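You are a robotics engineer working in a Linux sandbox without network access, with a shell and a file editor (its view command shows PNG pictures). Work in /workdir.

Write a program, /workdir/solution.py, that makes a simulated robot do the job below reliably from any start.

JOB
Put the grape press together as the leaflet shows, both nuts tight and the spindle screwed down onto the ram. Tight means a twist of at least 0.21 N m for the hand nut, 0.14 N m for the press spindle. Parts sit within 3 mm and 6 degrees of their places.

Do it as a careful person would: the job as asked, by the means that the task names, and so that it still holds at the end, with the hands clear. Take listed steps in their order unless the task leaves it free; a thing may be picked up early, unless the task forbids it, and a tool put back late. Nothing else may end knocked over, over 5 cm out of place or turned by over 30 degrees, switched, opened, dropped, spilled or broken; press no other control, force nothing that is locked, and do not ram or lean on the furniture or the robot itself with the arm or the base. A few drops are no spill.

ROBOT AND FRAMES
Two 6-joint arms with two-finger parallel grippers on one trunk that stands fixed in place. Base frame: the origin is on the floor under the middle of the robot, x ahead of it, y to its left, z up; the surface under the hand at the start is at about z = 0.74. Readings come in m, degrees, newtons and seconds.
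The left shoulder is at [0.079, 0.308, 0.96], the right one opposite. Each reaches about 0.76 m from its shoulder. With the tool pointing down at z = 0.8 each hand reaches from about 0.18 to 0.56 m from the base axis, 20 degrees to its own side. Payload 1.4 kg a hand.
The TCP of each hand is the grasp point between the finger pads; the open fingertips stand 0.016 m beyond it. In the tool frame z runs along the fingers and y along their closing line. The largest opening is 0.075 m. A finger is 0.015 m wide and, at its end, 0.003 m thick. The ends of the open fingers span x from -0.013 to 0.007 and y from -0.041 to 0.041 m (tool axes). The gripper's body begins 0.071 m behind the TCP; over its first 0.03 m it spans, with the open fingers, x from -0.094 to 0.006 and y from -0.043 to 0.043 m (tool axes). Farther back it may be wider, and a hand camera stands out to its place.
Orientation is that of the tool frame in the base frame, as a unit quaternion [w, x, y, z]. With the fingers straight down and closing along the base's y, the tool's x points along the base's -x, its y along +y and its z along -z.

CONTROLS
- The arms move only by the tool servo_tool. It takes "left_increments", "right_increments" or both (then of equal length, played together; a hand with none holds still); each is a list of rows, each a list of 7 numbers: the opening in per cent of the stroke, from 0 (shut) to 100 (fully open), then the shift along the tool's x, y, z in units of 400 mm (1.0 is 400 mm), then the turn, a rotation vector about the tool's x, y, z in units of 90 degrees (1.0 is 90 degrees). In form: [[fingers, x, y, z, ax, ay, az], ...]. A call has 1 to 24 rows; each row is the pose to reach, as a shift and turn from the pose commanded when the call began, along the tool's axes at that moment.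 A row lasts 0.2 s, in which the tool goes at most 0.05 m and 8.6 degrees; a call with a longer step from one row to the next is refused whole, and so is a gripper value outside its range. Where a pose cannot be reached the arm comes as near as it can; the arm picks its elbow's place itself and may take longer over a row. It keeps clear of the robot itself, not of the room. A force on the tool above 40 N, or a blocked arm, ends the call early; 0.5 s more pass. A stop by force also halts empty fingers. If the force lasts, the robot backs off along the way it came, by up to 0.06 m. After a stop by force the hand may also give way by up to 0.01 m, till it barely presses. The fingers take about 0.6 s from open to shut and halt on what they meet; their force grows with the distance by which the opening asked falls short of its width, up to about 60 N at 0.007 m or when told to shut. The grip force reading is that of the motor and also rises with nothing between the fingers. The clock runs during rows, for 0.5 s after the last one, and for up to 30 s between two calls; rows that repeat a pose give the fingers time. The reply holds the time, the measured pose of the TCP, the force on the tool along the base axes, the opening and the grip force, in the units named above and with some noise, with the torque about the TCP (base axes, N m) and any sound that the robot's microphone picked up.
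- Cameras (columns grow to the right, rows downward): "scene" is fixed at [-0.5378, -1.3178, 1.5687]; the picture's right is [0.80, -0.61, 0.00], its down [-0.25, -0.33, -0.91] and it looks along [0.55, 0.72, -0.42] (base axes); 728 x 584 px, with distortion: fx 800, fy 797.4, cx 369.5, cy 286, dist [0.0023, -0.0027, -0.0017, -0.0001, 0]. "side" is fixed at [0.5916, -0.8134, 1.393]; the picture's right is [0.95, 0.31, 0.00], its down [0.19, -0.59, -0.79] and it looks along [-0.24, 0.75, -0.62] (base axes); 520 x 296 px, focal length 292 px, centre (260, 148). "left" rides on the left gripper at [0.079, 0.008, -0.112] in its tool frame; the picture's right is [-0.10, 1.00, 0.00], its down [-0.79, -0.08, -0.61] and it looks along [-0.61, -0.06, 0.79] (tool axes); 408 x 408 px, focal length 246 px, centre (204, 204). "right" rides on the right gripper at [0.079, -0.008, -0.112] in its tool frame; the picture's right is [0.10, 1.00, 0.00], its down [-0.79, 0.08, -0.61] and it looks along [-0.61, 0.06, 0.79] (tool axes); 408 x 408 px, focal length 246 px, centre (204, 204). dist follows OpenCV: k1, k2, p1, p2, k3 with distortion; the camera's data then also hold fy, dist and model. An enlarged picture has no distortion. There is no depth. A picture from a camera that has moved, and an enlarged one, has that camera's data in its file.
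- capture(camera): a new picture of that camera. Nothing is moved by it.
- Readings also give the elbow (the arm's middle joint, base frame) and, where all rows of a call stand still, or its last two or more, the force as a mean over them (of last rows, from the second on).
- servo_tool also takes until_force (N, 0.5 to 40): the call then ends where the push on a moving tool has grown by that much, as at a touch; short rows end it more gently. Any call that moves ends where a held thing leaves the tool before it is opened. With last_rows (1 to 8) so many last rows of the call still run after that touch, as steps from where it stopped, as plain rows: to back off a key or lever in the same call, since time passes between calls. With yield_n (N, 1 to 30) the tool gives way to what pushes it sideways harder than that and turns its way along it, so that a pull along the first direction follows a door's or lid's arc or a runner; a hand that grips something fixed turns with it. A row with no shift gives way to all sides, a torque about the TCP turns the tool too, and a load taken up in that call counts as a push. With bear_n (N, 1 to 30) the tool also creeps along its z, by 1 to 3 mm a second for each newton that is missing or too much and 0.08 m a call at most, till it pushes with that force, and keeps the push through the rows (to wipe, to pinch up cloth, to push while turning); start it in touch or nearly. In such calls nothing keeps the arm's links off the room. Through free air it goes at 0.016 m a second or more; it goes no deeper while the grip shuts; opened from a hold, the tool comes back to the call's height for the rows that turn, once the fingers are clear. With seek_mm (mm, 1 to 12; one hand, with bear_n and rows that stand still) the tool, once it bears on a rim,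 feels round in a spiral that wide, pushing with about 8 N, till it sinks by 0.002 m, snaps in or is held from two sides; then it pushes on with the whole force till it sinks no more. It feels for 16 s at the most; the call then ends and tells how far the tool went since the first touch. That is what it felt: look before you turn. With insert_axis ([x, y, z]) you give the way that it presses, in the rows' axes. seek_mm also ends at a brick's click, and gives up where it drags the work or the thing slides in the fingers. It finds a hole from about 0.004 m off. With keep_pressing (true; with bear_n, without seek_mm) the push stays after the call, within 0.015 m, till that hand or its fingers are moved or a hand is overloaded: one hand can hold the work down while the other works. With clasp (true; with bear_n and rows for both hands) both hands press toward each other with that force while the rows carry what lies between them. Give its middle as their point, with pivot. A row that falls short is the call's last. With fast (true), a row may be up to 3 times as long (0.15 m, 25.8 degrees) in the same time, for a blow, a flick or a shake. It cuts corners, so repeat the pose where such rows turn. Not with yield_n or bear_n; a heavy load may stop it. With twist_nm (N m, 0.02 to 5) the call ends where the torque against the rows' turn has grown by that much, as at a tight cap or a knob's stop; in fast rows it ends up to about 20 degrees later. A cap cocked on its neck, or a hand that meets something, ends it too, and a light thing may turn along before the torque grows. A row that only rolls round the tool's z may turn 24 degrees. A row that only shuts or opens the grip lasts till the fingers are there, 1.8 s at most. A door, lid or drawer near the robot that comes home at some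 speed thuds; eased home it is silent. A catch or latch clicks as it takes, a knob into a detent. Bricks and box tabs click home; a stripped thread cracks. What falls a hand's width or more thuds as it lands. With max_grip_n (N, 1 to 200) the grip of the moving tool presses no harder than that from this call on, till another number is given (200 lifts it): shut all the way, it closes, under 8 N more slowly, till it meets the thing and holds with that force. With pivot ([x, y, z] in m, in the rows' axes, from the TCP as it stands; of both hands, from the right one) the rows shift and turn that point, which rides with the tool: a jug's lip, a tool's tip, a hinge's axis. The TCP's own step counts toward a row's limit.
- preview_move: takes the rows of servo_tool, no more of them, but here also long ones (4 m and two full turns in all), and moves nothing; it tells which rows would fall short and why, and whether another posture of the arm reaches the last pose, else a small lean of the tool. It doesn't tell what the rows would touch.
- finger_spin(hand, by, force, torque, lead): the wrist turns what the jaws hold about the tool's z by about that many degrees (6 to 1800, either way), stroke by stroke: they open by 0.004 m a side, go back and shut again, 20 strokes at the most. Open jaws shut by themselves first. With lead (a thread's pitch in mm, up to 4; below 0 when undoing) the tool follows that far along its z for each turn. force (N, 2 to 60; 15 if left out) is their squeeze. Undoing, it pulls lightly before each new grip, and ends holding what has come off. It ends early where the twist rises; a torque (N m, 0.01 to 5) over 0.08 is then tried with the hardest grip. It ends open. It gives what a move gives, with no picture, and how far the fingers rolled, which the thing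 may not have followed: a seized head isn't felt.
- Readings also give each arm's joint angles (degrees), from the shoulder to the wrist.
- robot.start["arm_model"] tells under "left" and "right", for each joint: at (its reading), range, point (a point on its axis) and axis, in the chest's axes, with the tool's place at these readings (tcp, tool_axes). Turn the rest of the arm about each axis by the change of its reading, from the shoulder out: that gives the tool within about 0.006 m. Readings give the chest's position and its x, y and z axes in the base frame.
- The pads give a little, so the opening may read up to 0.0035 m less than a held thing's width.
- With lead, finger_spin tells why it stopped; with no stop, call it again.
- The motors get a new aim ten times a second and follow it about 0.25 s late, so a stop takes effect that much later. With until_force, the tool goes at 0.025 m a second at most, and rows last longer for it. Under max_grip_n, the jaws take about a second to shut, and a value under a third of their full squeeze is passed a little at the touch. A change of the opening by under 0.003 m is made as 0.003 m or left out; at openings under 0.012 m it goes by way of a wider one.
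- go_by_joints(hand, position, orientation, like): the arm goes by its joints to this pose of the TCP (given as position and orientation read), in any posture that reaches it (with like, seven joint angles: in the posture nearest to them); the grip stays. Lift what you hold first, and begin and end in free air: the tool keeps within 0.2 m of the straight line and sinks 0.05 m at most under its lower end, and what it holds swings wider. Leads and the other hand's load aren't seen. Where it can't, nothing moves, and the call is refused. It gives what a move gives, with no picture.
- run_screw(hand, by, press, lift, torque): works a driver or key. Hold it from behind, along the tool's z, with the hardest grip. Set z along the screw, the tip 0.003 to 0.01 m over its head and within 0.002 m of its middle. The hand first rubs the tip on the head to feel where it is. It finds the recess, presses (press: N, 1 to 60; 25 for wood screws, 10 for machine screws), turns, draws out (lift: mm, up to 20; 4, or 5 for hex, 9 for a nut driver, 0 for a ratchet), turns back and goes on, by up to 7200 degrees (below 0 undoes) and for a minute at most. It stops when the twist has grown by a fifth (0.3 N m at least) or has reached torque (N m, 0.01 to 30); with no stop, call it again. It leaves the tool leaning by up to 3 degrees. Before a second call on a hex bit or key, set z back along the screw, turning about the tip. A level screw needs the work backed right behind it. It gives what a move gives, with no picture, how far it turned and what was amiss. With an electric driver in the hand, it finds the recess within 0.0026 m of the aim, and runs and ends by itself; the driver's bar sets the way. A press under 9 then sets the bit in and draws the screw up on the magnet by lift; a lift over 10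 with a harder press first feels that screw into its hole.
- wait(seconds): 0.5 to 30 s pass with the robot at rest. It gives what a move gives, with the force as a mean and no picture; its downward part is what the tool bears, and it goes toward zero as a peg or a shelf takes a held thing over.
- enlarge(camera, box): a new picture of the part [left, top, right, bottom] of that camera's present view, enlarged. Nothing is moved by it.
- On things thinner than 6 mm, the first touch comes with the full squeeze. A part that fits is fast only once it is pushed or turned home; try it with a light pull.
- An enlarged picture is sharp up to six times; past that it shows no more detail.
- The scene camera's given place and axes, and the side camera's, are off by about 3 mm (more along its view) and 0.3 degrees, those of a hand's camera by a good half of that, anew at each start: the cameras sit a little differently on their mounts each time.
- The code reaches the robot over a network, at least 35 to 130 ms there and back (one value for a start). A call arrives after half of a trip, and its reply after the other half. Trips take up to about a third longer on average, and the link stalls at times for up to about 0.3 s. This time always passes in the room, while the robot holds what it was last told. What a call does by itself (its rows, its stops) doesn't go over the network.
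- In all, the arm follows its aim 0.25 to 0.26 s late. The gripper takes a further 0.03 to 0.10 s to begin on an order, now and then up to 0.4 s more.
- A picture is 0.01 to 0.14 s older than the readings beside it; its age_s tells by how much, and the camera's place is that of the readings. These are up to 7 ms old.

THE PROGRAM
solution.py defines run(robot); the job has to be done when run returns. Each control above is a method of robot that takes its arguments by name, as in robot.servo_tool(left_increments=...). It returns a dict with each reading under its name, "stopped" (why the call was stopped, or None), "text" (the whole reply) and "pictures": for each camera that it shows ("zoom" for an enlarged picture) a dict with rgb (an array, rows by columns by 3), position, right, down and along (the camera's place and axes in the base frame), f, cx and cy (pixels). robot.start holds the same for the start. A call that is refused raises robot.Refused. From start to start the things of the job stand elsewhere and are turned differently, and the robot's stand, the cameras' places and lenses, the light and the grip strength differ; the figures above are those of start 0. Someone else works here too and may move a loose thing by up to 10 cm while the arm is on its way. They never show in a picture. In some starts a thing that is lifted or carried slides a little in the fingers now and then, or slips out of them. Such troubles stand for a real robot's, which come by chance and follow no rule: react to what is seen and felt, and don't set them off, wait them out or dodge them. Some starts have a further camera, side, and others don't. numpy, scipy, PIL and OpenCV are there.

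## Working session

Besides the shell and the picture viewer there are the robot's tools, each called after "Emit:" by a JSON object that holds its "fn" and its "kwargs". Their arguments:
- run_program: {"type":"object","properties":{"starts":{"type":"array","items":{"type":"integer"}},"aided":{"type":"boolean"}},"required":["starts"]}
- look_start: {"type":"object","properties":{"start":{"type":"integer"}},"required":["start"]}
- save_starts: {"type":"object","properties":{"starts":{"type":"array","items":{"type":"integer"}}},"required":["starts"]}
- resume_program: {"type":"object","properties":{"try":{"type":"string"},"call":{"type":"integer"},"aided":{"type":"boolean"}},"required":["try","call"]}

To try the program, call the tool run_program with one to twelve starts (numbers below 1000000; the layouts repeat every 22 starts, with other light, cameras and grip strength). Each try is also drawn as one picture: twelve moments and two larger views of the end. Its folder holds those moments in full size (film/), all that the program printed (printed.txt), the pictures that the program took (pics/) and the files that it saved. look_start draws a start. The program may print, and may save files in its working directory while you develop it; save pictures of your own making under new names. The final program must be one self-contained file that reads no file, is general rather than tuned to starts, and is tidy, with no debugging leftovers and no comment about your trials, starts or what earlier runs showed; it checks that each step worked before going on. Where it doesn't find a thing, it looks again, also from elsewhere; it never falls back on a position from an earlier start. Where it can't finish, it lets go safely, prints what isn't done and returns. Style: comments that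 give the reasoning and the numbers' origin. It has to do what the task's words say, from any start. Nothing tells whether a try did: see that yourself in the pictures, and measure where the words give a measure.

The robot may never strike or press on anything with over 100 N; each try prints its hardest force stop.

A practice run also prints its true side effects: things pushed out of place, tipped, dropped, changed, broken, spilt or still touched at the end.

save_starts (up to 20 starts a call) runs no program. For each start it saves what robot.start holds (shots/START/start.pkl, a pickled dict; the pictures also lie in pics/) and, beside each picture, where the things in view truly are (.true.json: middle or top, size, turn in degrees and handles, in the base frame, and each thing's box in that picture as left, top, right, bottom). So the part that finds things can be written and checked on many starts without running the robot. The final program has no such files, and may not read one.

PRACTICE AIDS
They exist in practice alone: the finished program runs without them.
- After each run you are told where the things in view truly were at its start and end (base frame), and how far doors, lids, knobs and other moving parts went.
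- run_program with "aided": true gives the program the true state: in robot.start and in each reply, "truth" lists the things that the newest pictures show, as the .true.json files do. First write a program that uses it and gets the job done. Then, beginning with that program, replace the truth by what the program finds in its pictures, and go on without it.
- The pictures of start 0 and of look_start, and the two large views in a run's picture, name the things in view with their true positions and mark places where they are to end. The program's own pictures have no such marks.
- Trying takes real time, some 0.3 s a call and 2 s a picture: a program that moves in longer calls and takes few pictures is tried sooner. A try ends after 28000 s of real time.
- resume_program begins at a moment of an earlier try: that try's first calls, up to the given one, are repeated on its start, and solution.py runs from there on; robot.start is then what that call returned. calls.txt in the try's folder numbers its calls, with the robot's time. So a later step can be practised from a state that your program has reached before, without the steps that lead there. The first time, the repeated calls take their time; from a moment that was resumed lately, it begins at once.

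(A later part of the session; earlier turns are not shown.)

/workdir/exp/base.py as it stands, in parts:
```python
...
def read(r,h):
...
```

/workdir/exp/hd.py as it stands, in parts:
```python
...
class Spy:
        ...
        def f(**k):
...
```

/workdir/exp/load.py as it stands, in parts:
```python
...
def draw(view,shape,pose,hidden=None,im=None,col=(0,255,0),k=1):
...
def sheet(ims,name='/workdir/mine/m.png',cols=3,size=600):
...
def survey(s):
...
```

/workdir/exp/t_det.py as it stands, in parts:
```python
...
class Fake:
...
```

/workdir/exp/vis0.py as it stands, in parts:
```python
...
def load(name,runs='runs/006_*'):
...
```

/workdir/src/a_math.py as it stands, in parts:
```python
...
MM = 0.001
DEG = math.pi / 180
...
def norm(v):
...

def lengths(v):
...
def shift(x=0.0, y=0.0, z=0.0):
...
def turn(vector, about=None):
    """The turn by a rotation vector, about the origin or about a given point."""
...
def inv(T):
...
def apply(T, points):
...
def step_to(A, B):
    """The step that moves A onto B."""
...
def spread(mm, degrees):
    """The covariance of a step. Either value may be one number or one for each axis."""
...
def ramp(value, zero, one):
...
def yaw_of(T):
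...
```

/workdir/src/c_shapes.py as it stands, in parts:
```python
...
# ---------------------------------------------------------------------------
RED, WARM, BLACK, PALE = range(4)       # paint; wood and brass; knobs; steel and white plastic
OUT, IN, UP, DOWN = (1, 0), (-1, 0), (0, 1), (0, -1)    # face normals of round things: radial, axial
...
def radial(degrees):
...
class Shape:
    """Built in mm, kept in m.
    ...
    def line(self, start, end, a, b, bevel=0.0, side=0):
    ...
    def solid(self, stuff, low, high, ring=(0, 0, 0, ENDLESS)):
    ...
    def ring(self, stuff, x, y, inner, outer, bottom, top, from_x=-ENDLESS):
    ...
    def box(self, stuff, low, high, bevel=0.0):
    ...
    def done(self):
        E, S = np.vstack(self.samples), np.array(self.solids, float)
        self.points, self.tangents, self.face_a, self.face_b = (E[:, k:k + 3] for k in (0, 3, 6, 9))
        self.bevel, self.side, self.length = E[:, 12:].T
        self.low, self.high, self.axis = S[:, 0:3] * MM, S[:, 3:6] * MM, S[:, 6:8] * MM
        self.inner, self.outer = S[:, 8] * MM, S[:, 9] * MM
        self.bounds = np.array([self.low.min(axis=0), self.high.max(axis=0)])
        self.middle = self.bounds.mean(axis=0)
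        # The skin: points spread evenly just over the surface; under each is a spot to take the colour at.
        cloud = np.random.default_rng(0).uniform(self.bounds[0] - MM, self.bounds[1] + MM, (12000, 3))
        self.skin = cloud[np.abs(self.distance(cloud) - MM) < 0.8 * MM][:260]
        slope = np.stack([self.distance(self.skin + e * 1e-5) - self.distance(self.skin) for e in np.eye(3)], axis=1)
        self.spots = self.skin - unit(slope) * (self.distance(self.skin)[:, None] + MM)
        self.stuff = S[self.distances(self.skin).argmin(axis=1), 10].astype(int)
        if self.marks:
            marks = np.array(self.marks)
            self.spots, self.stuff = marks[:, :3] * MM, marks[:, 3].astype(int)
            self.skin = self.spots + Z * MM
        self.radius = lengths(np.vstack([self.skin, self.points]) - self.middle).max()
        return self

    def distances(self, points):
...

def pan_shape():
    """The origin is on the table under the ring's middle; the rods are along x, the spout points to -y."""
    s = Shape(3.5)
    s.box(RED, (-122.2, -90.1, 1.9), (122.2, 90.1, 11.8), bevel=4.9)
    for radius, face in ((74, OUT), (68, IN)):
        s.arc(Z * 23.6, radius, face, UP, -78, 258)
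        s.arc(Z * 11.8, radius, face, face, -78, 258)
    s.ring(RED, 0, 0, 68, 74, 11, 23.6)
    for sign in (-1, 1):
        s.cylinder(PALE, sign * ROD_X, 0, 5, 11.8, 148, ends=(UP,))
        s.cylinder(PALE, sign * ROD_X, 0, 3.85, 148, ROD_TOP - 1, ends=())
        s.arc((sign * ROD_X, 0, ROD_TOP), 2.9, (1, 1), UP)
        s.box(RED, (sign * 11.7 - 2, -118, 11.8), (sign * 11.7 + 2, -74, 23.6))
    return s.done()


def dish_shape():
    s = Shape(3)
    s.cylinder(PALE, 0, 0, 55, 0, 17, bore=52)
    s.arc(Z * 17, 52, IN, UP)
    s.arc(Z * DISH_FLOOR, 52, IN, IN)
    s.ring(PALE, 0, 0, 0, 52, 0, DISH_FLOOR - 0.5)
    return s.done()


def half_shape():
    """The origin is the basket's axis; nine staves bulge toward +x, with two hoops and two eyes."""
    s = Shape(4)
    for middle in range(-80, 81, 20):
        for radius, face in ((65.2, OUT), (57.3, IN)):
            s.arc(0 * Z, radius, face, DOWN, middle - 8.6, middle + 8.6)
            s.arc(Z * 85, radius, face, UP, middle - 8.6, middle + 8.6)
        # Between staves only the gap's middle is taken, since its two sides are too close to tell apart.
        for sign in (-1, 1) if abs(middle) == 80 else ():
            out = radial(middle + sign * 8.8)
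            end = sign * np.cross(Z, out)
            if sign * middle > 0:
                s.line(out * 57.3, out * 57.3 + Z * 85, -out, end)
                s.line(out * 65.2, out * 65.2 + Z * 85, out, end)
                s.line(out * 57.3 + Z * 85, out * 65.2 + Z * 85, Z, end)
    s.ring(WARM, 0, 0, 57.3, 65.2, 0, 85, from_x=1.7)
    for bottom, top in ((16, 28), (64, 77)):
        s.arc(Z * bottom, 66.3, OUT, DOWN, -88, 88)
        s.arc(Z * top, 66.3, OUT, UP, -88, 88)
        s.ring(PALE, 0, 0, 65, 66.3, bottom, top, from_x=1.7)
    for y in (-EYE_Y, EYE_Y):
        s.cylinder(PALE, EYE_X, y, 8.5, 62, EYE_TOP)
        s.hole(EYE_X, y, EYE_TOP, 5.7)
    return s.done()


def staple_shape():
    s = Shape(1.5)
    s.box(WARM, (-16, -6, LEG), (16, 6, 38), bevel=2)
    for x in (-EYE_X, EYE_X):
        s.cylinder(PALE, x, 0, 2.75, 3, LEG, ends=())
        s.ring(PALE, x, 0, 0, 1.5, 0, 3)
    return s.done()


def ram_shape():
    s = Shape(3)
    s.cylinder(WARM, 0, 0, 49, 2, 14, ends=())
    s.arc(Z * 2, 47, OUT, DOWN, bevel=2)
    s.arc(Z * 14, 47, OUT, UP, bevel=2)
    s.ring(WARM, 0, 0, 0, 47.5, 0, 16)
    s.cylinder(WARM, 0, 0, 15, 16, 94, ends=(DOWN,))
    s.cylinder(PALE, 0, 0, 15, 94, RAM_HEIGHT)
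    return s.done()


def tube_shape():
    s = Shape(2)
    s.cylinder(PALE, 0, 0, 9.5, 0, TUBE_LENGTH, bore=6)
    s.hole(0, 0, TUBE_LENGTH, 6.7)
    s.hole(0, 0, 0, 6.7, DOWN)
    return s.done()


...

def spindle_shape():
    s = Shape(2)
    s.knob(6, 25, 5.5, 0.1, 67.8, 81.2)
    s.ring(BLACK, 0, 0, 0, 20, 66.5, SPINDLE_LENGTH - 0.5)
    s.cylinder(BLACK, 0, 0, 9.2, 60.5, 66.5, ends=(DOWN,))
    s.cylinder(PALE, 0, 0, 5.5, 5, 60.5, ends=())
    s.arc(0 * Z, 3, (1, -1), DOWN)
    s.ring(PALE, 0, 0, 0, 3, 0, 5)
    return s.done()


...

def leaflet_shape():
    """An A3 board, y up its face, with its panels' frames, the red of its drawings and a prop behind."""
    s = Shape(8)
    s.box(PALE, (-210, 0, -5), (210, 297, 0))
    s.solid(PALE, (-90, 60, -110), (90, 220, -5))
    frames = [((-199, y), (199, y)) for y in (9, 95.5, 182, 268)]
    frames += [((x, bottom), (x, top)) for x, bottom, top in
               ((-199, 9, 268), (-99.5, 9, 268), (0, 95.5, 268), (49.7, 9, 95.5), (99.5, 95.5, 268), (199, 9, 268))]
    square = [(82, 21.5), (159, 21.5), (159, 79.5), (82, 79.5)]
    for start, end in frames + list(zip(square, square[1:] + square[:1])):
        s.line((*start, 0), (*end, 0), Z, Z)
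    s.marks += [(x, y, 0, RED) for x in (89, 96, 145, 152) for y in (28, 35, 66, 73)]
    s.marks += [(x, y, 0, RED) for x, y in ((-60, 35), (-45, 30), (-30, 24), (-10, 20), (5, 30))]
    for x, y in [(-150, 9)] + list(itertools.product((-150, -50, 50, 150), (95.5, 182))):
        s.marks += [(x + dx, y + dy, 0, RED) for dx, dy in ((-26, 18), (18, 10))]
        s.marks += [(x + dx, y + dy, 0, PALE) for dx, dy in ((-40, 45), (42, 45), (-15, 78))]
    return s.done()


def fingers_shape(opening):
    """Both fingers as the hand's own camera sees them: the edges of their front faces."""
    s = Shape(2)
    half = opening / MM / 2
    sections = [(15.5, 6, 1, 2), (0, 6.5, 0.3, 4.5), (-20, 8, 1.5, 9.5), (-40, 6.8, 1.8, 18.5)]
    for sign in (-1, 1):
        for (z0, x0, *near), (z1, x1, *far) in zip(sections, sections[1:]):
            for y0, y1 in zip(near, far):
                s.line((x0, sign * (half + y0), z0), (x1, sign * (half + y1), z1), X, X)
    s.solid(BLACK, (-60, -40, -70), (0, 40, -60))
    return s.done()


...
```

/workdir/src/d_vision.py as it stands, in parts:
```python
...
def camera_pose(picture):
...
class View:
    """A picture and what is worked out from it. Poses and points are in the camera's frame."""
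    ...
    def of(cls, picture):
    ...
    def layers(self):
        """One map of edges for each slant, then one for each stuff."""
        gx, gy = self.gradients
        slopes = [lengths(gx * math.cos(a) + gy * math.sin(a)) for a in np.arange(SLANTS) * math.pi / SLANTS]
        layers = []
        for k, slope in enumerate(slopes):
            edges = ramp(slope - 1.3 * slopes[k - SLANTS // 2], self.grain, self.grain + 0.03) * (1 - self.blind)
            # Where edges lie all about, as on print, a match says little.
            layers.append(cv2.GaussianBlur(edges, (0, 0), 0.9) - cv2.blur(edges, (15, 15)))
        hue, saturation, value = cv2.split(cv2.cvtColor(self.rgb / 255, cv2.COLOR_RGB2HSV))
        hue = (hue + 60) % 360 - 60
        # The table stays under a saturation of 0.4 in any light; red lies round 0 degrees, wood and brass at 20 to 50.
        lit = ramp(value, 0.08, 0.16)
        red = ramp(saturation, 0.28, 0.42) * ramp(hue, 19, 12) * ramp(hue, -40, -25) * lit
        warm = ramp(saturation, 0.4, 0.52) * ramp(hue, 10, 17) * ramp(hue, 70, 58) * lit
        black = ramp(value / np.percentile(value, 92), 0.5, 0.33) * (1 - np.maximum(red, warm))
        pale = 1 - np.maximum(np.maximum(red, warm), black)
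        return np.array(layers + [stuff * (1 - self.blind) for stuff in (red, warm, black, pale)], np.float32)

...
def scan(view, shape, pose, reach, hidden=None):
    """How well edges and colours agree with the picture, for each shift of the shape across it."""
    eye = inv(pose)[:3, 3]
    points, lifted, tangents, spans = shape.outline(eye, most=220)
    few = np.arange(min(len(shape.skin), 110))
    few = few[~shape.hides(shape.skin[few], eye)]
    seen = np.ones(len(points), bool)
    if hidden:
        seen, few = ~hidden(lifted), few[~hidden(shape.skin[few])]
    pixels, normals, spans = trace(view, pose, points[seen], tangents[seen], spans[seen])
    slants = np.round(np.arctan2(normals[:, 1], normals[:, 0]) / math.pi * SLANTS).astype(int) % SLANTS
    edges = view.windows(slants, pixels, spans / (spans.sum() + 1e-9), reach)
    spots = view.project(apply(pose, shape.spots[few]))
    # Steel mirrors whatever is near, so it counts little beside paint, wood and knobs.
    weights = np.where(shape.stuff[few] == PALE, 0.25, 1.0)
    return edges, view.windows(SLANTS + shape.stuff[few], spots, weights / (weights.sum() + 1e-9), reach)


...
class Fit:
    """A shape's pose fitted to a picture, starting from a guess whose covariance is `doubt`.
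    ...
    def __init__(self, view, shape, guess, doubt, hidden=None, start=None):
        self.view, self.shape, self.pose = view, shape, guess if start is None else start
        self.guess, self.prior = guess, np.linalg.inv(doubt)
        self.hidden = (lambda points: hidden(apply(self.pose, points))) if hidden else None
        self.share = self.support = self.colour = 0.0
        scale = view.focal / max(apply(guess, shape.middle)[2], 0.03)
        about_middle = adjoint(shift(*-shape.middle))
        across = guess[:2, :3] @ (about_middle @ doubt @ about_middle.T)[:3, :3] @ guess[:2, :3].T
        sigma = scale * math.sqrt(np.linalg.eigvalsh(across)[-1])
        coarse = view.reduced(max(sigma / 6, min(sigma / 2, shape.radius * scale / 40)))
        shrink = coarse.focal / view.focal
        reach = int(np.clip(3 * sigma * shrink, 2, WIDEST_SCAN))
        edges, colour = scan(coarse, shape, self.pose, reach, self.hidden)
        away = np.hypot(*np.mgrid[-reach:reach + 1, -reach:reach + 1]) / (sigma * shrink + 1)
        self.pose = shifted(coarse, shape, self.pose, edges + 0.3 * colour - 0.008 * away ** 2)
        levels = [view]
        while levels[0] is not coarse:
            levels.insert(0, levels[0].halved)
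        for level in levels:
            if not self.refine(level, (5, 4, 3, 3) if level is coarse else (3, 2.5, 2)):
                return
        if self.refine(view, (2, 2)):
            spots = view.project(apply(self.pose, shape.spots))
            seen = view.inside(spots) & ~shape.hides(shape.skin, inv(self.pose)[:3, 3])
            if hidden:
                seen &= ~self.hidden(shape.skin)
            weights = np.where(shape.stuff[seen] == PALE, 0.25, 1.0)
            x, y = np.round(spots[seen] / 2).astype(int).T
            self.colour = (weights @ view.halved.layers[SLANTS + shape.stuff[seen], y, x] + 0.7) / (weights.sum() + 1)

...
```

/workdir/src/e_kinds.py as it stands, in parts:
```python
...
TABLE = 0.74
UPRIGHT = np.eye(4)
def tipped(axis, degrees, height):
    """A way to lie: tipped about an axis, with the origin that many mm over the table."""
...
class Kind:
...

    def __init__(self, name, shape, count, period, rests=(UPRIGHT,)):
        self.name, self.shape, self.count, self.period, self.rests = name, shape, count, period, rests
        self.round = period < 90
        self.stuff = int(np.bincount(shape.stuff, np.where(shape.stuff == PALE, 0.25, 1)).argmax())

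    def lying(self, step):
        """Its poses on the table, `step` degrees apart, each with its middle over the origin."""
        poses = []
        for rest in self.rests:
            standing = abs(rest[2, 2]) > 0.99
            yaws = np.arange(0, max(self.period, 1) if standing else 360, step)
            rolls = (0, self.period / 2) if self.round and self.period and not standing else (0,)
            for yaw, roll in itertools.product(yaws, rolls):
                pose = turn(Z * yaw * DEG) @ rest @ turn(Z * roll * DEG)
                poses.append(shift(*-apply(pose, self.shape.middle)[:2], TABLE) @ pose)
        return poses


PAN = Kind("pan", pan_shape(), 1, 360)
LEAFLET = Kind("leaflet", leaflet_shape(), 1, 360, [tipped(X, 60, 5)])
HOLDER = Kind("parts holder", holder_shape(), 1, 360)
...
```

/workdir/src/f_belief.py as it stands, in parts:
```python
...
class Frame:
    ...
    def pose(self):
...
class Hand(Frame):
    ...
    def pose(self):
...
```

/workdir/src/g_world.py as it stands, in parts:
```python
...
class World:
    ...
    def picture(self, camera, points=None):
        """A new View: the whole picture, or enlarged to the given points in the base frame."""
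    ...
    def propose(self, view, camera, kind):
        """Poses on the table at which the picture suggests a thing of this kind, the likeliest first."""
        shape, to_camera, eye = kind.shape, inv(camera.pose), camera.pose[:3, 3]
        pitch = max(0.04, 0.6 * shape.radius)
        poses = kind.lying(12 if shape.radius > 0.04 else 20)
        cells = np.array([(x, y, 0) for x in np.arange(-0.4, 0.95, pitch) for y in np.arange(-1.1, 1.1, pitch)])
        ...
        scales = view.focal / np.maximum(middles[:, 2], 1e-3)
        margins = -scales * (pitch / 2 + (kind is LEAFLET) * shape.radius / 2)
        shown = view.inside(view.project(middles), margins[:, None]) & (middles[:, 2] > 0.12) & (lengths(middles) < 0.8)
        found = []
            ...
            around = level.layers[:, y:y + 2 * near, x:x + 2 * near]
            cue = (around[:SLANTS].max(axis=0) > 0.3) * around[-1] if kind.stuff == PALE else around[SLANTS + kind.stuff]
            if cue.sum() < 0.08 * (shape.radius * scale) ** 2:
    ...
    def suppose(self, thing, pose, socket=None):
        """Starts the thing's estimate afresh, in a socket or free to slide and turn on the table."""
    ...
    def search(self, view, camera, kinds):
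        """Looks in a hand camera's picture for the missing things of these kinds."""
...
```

View /workdir/mine/m.png

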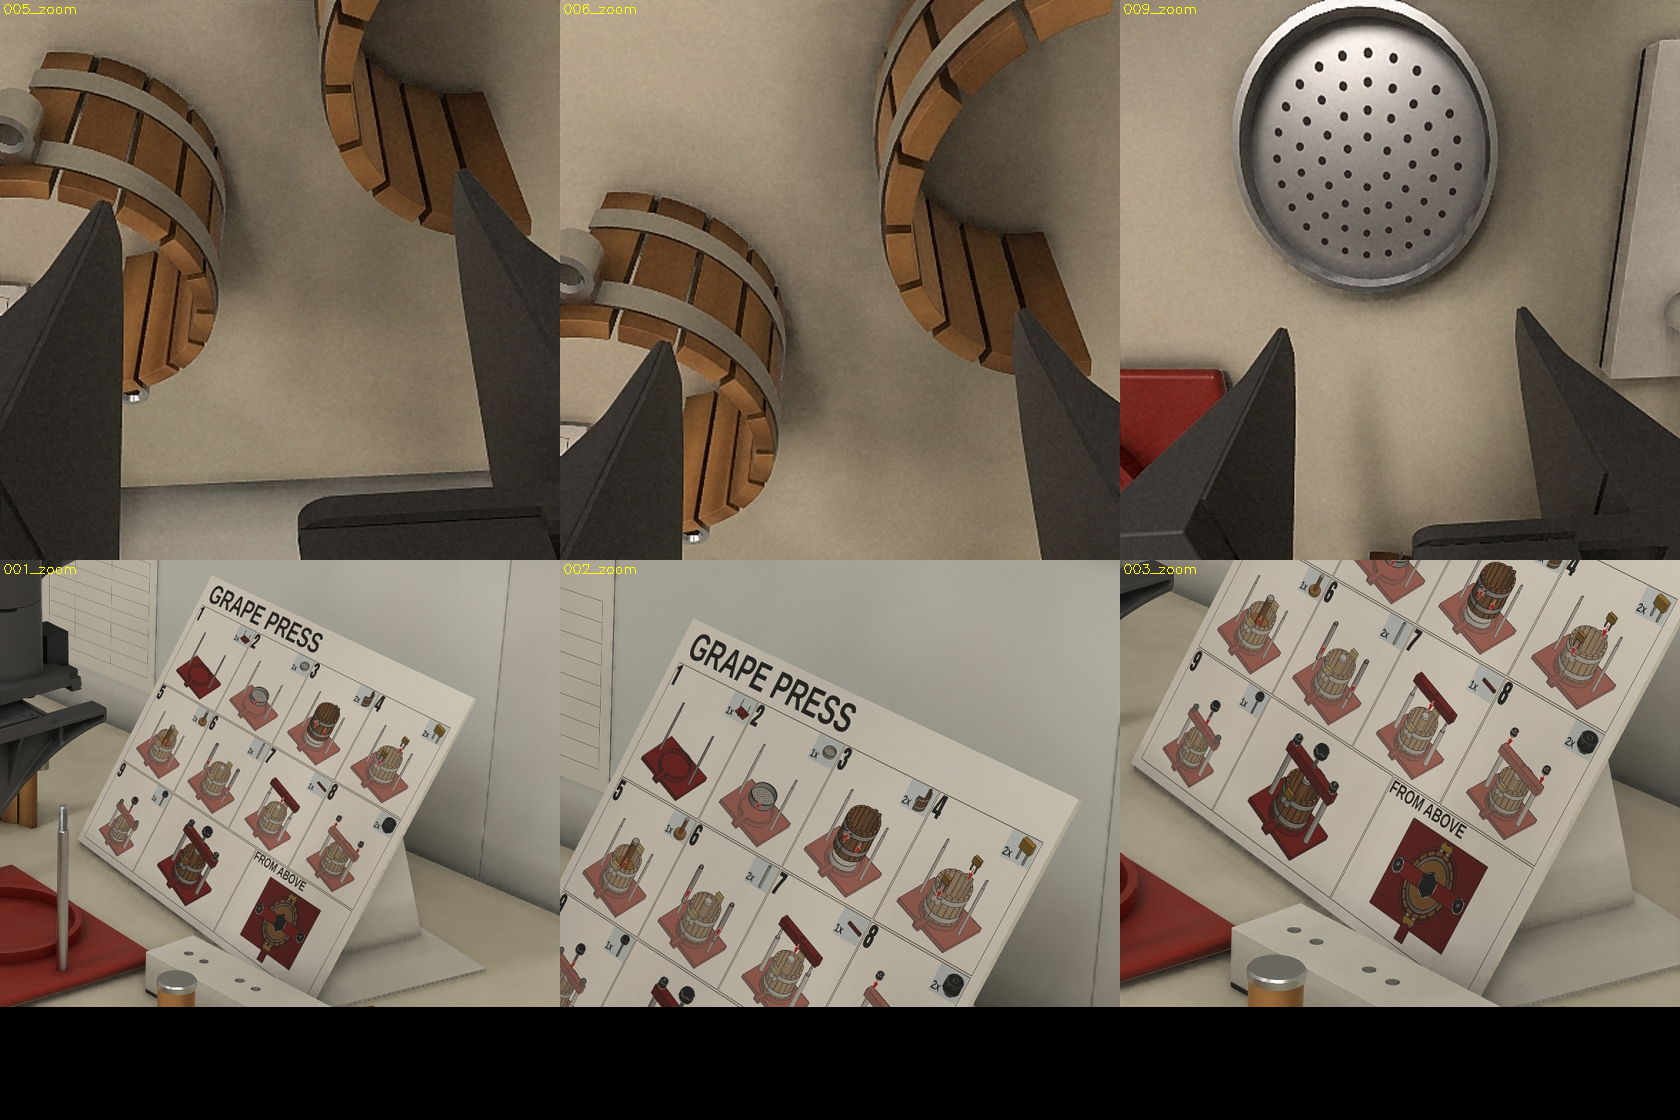

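```bash
cd /workdir && python3 - <<'E'
import re
p='src/c_shapes.py'; s=open(p).read()
s=s.replace('RED, WARM, BLACK, PALE = range(4)       # paint; wood and brass; knobs; steel and white plastic',
'RED, WARM, BLACK, PALE, STEEL = range(5)    # paint; wood and brass; knobs; white plastic; bare metal\nTELLING = np.array([1, 1, 1, 0.25, 0.15])   # how much each colour says: the table is pale too, and steel mirrors')
# steel parts
for fn in ('pan_shape','dish_shape','half_shape','staple_shape','ram_shape','tube_shape','spindle_shape'):
    a=s.index('def '+fn); b=s.index('return s.done()',a)
    s=s[:a]+s[a:b].replace('PALE','STEEL')+s[b:]
old=s[s.index("        # Between staves only"):s.index("    s.ring(WARM, 0, 0, 57.3")]
s=s.replace(old,'''    for sign in (-1, 1):
        out = radial(sign * 88.8)
        end = sign * np.cross(Z, out)
        s.line(out * 57.3, out * 57.3 + Z * 85, -out, end)
        s.line(out * 65.2, out * 65.2 + Z * 85, out, end)
        s.line(out * 57.3 + Z * 85, out * 65.2 + Z * 85, Z, end)
''')
open(p,'w').write(s)
p='src/d_vision.py'; s=open(p).read()
s=s.replace('''        black = ramp(value / np.percentile(value, 92), 0.5, 0.33) * (1 - np.maximum(red, warm))
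        pale = 1 - np.maximum(np.maximum(red, warm), black)
        return np.array(layers + [stuff * (1 - self.blind) for stuff in (red, warm, black, pale)], np.float32)''',
'''        grey = 1 - np.maximum(red, warm)
        black = ramp(value / np.percentile(value, 92), 0.5, 0.33) * grey
        return np.array(layers + [stuff * (1 - self.blind) for stuff in (red, warm, black, grey - black, grey)], np.float32)''')
s=s.replace('''    # Steel mirrors whatever is near, so it counts little beside paint, wood and knobs.
    weights = np.where(shape.stuff[few] == PALE, 0.25, 1.0)
''','''    weights = TELLING[shape.stuff[few]]
''')
s=s.replace("weights = np.where(shape.stuff[seen] == PALE, 0.25, 1.0)","weights = TELLING[shape.stuff[seen]]")
open(p,'w').write(s)
p='src/e_kinds.py'; s=open(p).read()
s=s.replace("np.where(shape.stuff == PALE, 0.25, 1)","TELLING[shape.stuff]")
open(p,'w').write(s)
p='src/g_world.py'; s=open(p).read()
s=s.replace("if kind.stuff == PALE else","if kind.stuff >= PALE else")
open(p,'w').write(s)
E
cat > exp/t_leaf.py <<'E'
exec(open('/workdir/exp/load.py').read())
ims=[]
for s,i in((2,3),(2,8),(0,3),(3,9),(15,4),(9,3)):
    st,o,T=survey(s); t=[t for t in T if t['name']=='press leaflet'][0]; print(s,t['centre'],t['yaw'],t['size'],t['tilt'])
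    p=o[i]['pic']; v=View.of(p); P=turn(Z*t['yaw']*DEG)@LEAFLET.rests[0]; P=shift(*(t['centre']-apply(P,np.array([0,159,-19.5])*MM))[:2],TABLE)@P
    g=inv(camera_pose(p))@P; f=Fit(v,LEAFLET.shape,g,spread(12,2.5)); print(f.share,f.support,f.colour,step_to(g,f.pose)*[1e3,1e3,1e3,57,57,57])
    ims.append(draw(v,LEAFLET.shape,f.pose,k=2)[300:])
sheet(ims,cols=3,size=640)
E
python3 exp/t_leaf.py
```

```text
Traceback (most recent call last):
  File "/workdir/exp/t_leaf.py", line 4, in <module>
    st,o,T=survey(s); t=[t for t in T if t['name']=='press leaflet'][0]; print(s,t['centre'],t['yaw'],t['size'],t['tilt'])
                        ~~~~~~~~~~~~~~~~~~~~~~~~~~~~~~~~~~~~~~~~~~~~^^^
IndexError: list index out of range
```

View /workdir/mine/m.png

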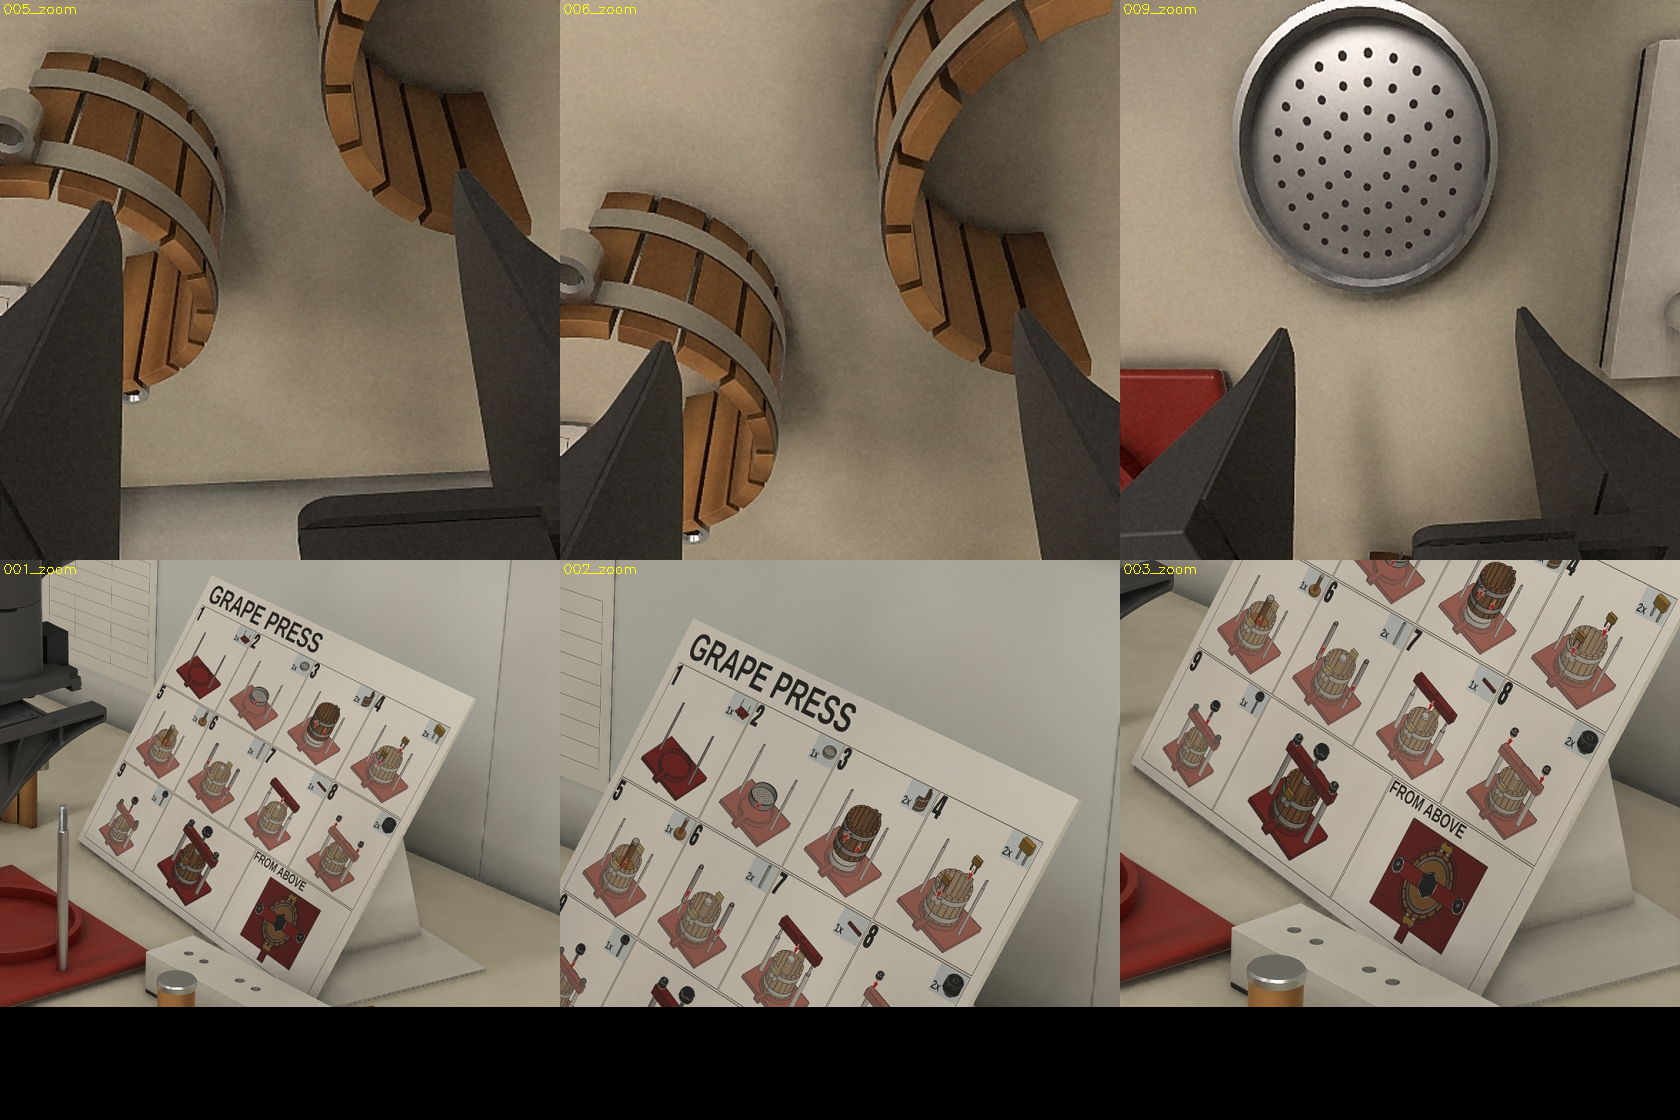

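```bash
cd /workdir && cat > exp/t_leaf.py <<'E'
import sys; sys.argv=sys.argv[:1]
exec(open('/workdir/exp/t_det.py').read().split("if __name__")[0])
ims=[]
for s,i in((2,3),(2,8),(0,3),(3,9),(15,4),(9,3)):
    st,o,T=survey(s); R=Fake(); R.start=st; R.n=0; w=World(R); R.v=o[i]; cam=w.cameras[o[i]['side']]; cam.parent.arm.opening=.01
    view=w.picture(cam); t0=time.time(); w.search(view,cam,[]); pr=w.propose(view,cam,LEAFLET); th=w.all(LEAFLET)[0]; F=[]
    for sc,P in pr[:4]:
        w.suppose(th,P); F.append(w.fit(view,cam,th))
    print(s,i,'%.1fs'%(time.time()-t0),[round(float(p[0]),2) for p in pr],[np.array([f.share,f.support,f.colour]) for f in F])
    if F: f=max(F,key=lambda f:f.support); ims.append(draw(view,LEAFLET.shape,f.pose,k=3)[500:1100]); print((cam.pose@f.pose)[:3,3],yaw_of(cam.pose@f.pose)/DEG)
sheet(ims,cols=2,size=800)
E
python3 exp/t_leaf.py
```

```text
2 3 0.5s [0.66, 0.56, 0.53, 0.51, 0.4, 0.37] [array([0.6 , 0.57, 0.7 ]), array([0.71, 0.48, 0.41]), array([0.91, 0.34, 0.7 ]), array([0.75, 0.42, 0.7 ])]
[ 1.04 -0.1   0.75] 130.1123586049795
2 8 0.5s [0.55, 0.46, 0.43, 0.4, 0.38, 0.38, 0.38, 0.38] [array([0.87, 0.62, 0.65]), array([0.88, 0.44, 0.57]), array([1.  , 0.49, 0.14]), array([1.  , 0.5 , 0.71])]
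[0.65 0.11 0.75] -177.45552948662277
0 3 0.4s [0.61, 0.53, 0.51, 0.46] [array([0.68, 0.7 , 0.7 ]), array([0.83, 0.37, 0.5 ]), array([0.49, 0.64, 0.8 ]), array([0.55, 0.49, 0.7 ])]
[ 1.14 -0.15  0.72] 130.94279042031474
3 9 0.3s [0.47, 0.38] [array([1.  , 0.38, 0.7 ]), array([1.  , 0.51, 0.19])]
[ 0.88 -0.1   0.69] 30.43871659182156
15 4 0.1s [0.6] [array([0.89, 0.32, 0.27])]
[0.66 0.61 0.76] -171.42253769078704
9 3 0.4s [0.55, 0.51, 0.49, 0.45, 0.36] [array([0.74, 0.47, 0.7 ]), array([0.54, 0.44, 0.7 ]), array([0.72, 0.41, 0.7 ]), array([0.39, 0.66, 0.7 ])]
[ 0.51 -0.09  0.74] 84.42982162263611
```

```bash
cd /workdir && python3 - <<'E'
p='src/c_shapes.py'; s=open(p).read()
a=s.index('def leaflet_shape'); b=s.index('def fingers_shape')
s=s[:a]+'''def plan_view_shape():
    """The leaflet's last panel, a red square on white, in the leaflet's frame: the handle to find it by."""
    s = Shape(4)
    square = [(82, 21.5), (159, 21.5), (159, 79.5), (82, 79.5)]
    for start, end in zip(square, square[1:] + square[:1]):
        s.line((*start, 0), (*end, 0), Z, Z)
    s.marks += [(x, y, 0, RED) for x in (88, 96, 145, 153) for y in (27, 34, 67, 74)]
    s.marks += [(x, y, 0, PALE) for x in (60, 72, 169, 180, 191) for y in range(16, 80, 7)]
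    s.solid(PALE, (62, 11, -5), (179, 90, 0))
    return s


def leaflet_shape():
    """An A3 board, y up its face, with its panels' frames and a prop behind."""
    s = plan_view_shape()
    s.spacing = 8
    s.box(PALE, (-210, 0, -5), (210, 297, 0))
    s.solid(PALE, (-90, 60, -110), (90, 220, -5))
    for y in (9, 95.5, 182, 268):
        s.line((-199, y, 0), (199, y, 0), Z, Z)
    for x, bottom, top in ((-199, 9, 268), (-99.5, 9, 268), (0, 95.5, 268), (49.7, 9, 95.5), (99.5, 95.5, 268), (199, 9, 268)):
        s.line((x, bottom, 0), (x, top, 0), Z, Z)
    return s.done()


'''+s[b:]
open(p,'w').write(s)
p='src/e_kinds.py'; s=open(p).read()
s=s.replace('''rests=(UPRIGHT,)):
        self.name, self.shape, self.count, self.period, self.rests = name, shape, count, period, rests
''','''rests=(UPRIGHT,), cue=None):
        self.name, self.shape, self.count, self.period, self.rests = name, shape, count, period, rests
        self.cue = cue or shape     # what to scan pictures for
''').replace("shift(*-apply(pose, self.shape.middle)[:2], TABLE)","shift(*-apply(pose, self.cue.middle)[:2], TABLE)")
s=s.replace("[tipped(X, 60, 5)])","[tipped(X, 60, 5)], cue=plan_view_shape().done())")
open(p,'w').write(s)
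p='src/g_world.py'; s=open(p).read()
s=s.replace("shape, to_camera, eye = kind.shape, inv(camera.pose), camera.pose[:3, 3]","shape, to_camera, eye = kind.cue, inv(camera.pose), camera.pose[:3, 3]")
s=s.replace("margins = -scales * (pitch / 2 + (kind is LEAFLET) * shape.radius / 2)","margins = -scales * pitch / 2")
open(p,'w').write(s)
E
python3 exp/t_leaf.py
```

```text
2 3 1.0s [0.85, 0.81, 0.81, 0.8, 0.77, 0.76, 0.76, 0.74] [array([0.72, 0.56, 0.99]), array([0.76, 0.79, 0.99]), array([0.76, 0.8 , 0.99]), array([0.74, 0.6 , 0.99])]
[0.75 0.15 0.75] -88.65479956863773
2 8 1.2s [0.77, 0.7, 0.7, 0.66, 0.65, 0.65, 0.63, 0.62] [array([0.58, 0.4 , 0.7 ]), array([0.7 , 0.63, 0.97]), array([0.69, 0.59, 0.97]), array([0.77, 0.6 , 0.9 ])]
[0.81 0.17 0.75] -90.0312266378883
0 3 1.0s [0.86, 0.85, 0.81, 0.8, 0.79, 0.74, 0.65, 0.65] [array([0.73, 0.9 , 0.99]), array([0.7 , 0.86, 0.99]), array([0.8 , 0.89, 0.99]), array([0.7 , 0.85, 0.99])]
[ 0.65 -0.02  0.75] -101.13539909774038
3 9 0.9s [0.85, 0.82, 0.81, 0.76, 0.7, 0.67, 0.64, 0.61] [array([0.76, 0.45, 0.7 ]), array([0.82, 0.71, 0.97]), array([0.81, 0.77, 0.97]), array([0.81, 0.77, 0.97])]
[0.74 0.05 0.75] -97.06955986535495
15 4 1.0s [0.86, 0.81, 0.8, 0.79, 0.77, 0.76, 0.69, 0.67] [array([0.77, 0.61, 0.99]), array([0.77, 0.61, 0.99]), array([0.71, 0.89, 0.9 ]), array([0.77, 0.61, 0.99])]
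[0.45 0.62 0.75] -40.928865533777376
9 3 1.1s [0.86, 0.85, 0.84, 0.82, 0.79, 0.76, 0.69, 0.69] [array([0.82, 0.61, 0.98]), array([0.34, 0.53, 0.57]), array([0.82, 0.62, 0.98]), array([0.81, 0.67, 0.99])]
[0.7  0.19 0.74] -90.46979902766235
```

```bash
cd /workdir && python3 - <<'E'
p='src/c_shapes.py'; s=open(p).read()
a=s.index('def plan_view_shape'); b=s.index('def fingers_shape')
s=s[:a]+'''def leaflet_shape():
    """An A3 board, y up its face, with a prop behind. It is known by its last drawing, a red square on white."""
    s = Shape(3)
    square = [(82, 21.5), (159, 21.5), (159, 79.5), (82, 79.5)]
    for start, end in zip(square, square[1:] + square[:1]):
        s.line((*start, 0), (*end, 0), Z, Z)
    s.marks += [(x, y, 0, RED) for x in (88, 96, 145, 153) for y in (27, 34, 67, 74)]
    s.marks += [(x, y, 0, PALE) for x in (60, 72, 169, 181) for y in range(20, 83, 6)]
    s.solid(PALE, (-210, 0, -5), (210, 297, 0))
    s.solid(PALE, (-90, 60, -110), (90, 220, -5))
    return s.done()


'''+s[b:]
s=s.replace('''            self.skin = self.spots + Z * MM
''','''            self.skin, self.middle = self.spots + Z * MM, self.spots.mean(axis=0)
''')
s=s.replace('''        self.radius = lengths(np.vstack([self.skin, self.points]) - self.middle).max()
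''','''        self.radius = lengths(np.vstack([self.skin, self.points]) - self.middle).max()
        self.extent = norm(np.abs(self.bounds - self.middle).max(axis=0))
''')
open(p,'w').write(s)
p='src/e_kinds.py'; s=open(p).read()
s=s.replace(', cue=None','').replace("        self.cue = cue or shape     # what to scan pictures for\n","").replace('self.cue','self.shape').replace(", cue=plan_view_shape().done()","")
open(p,'w').write(s)
p='src/g_world.py'; s=open(p).read()
s=s.replace('kind.cue','kind.shape')
open(p,'w').write(s)
E
```

```text
(no output)
```

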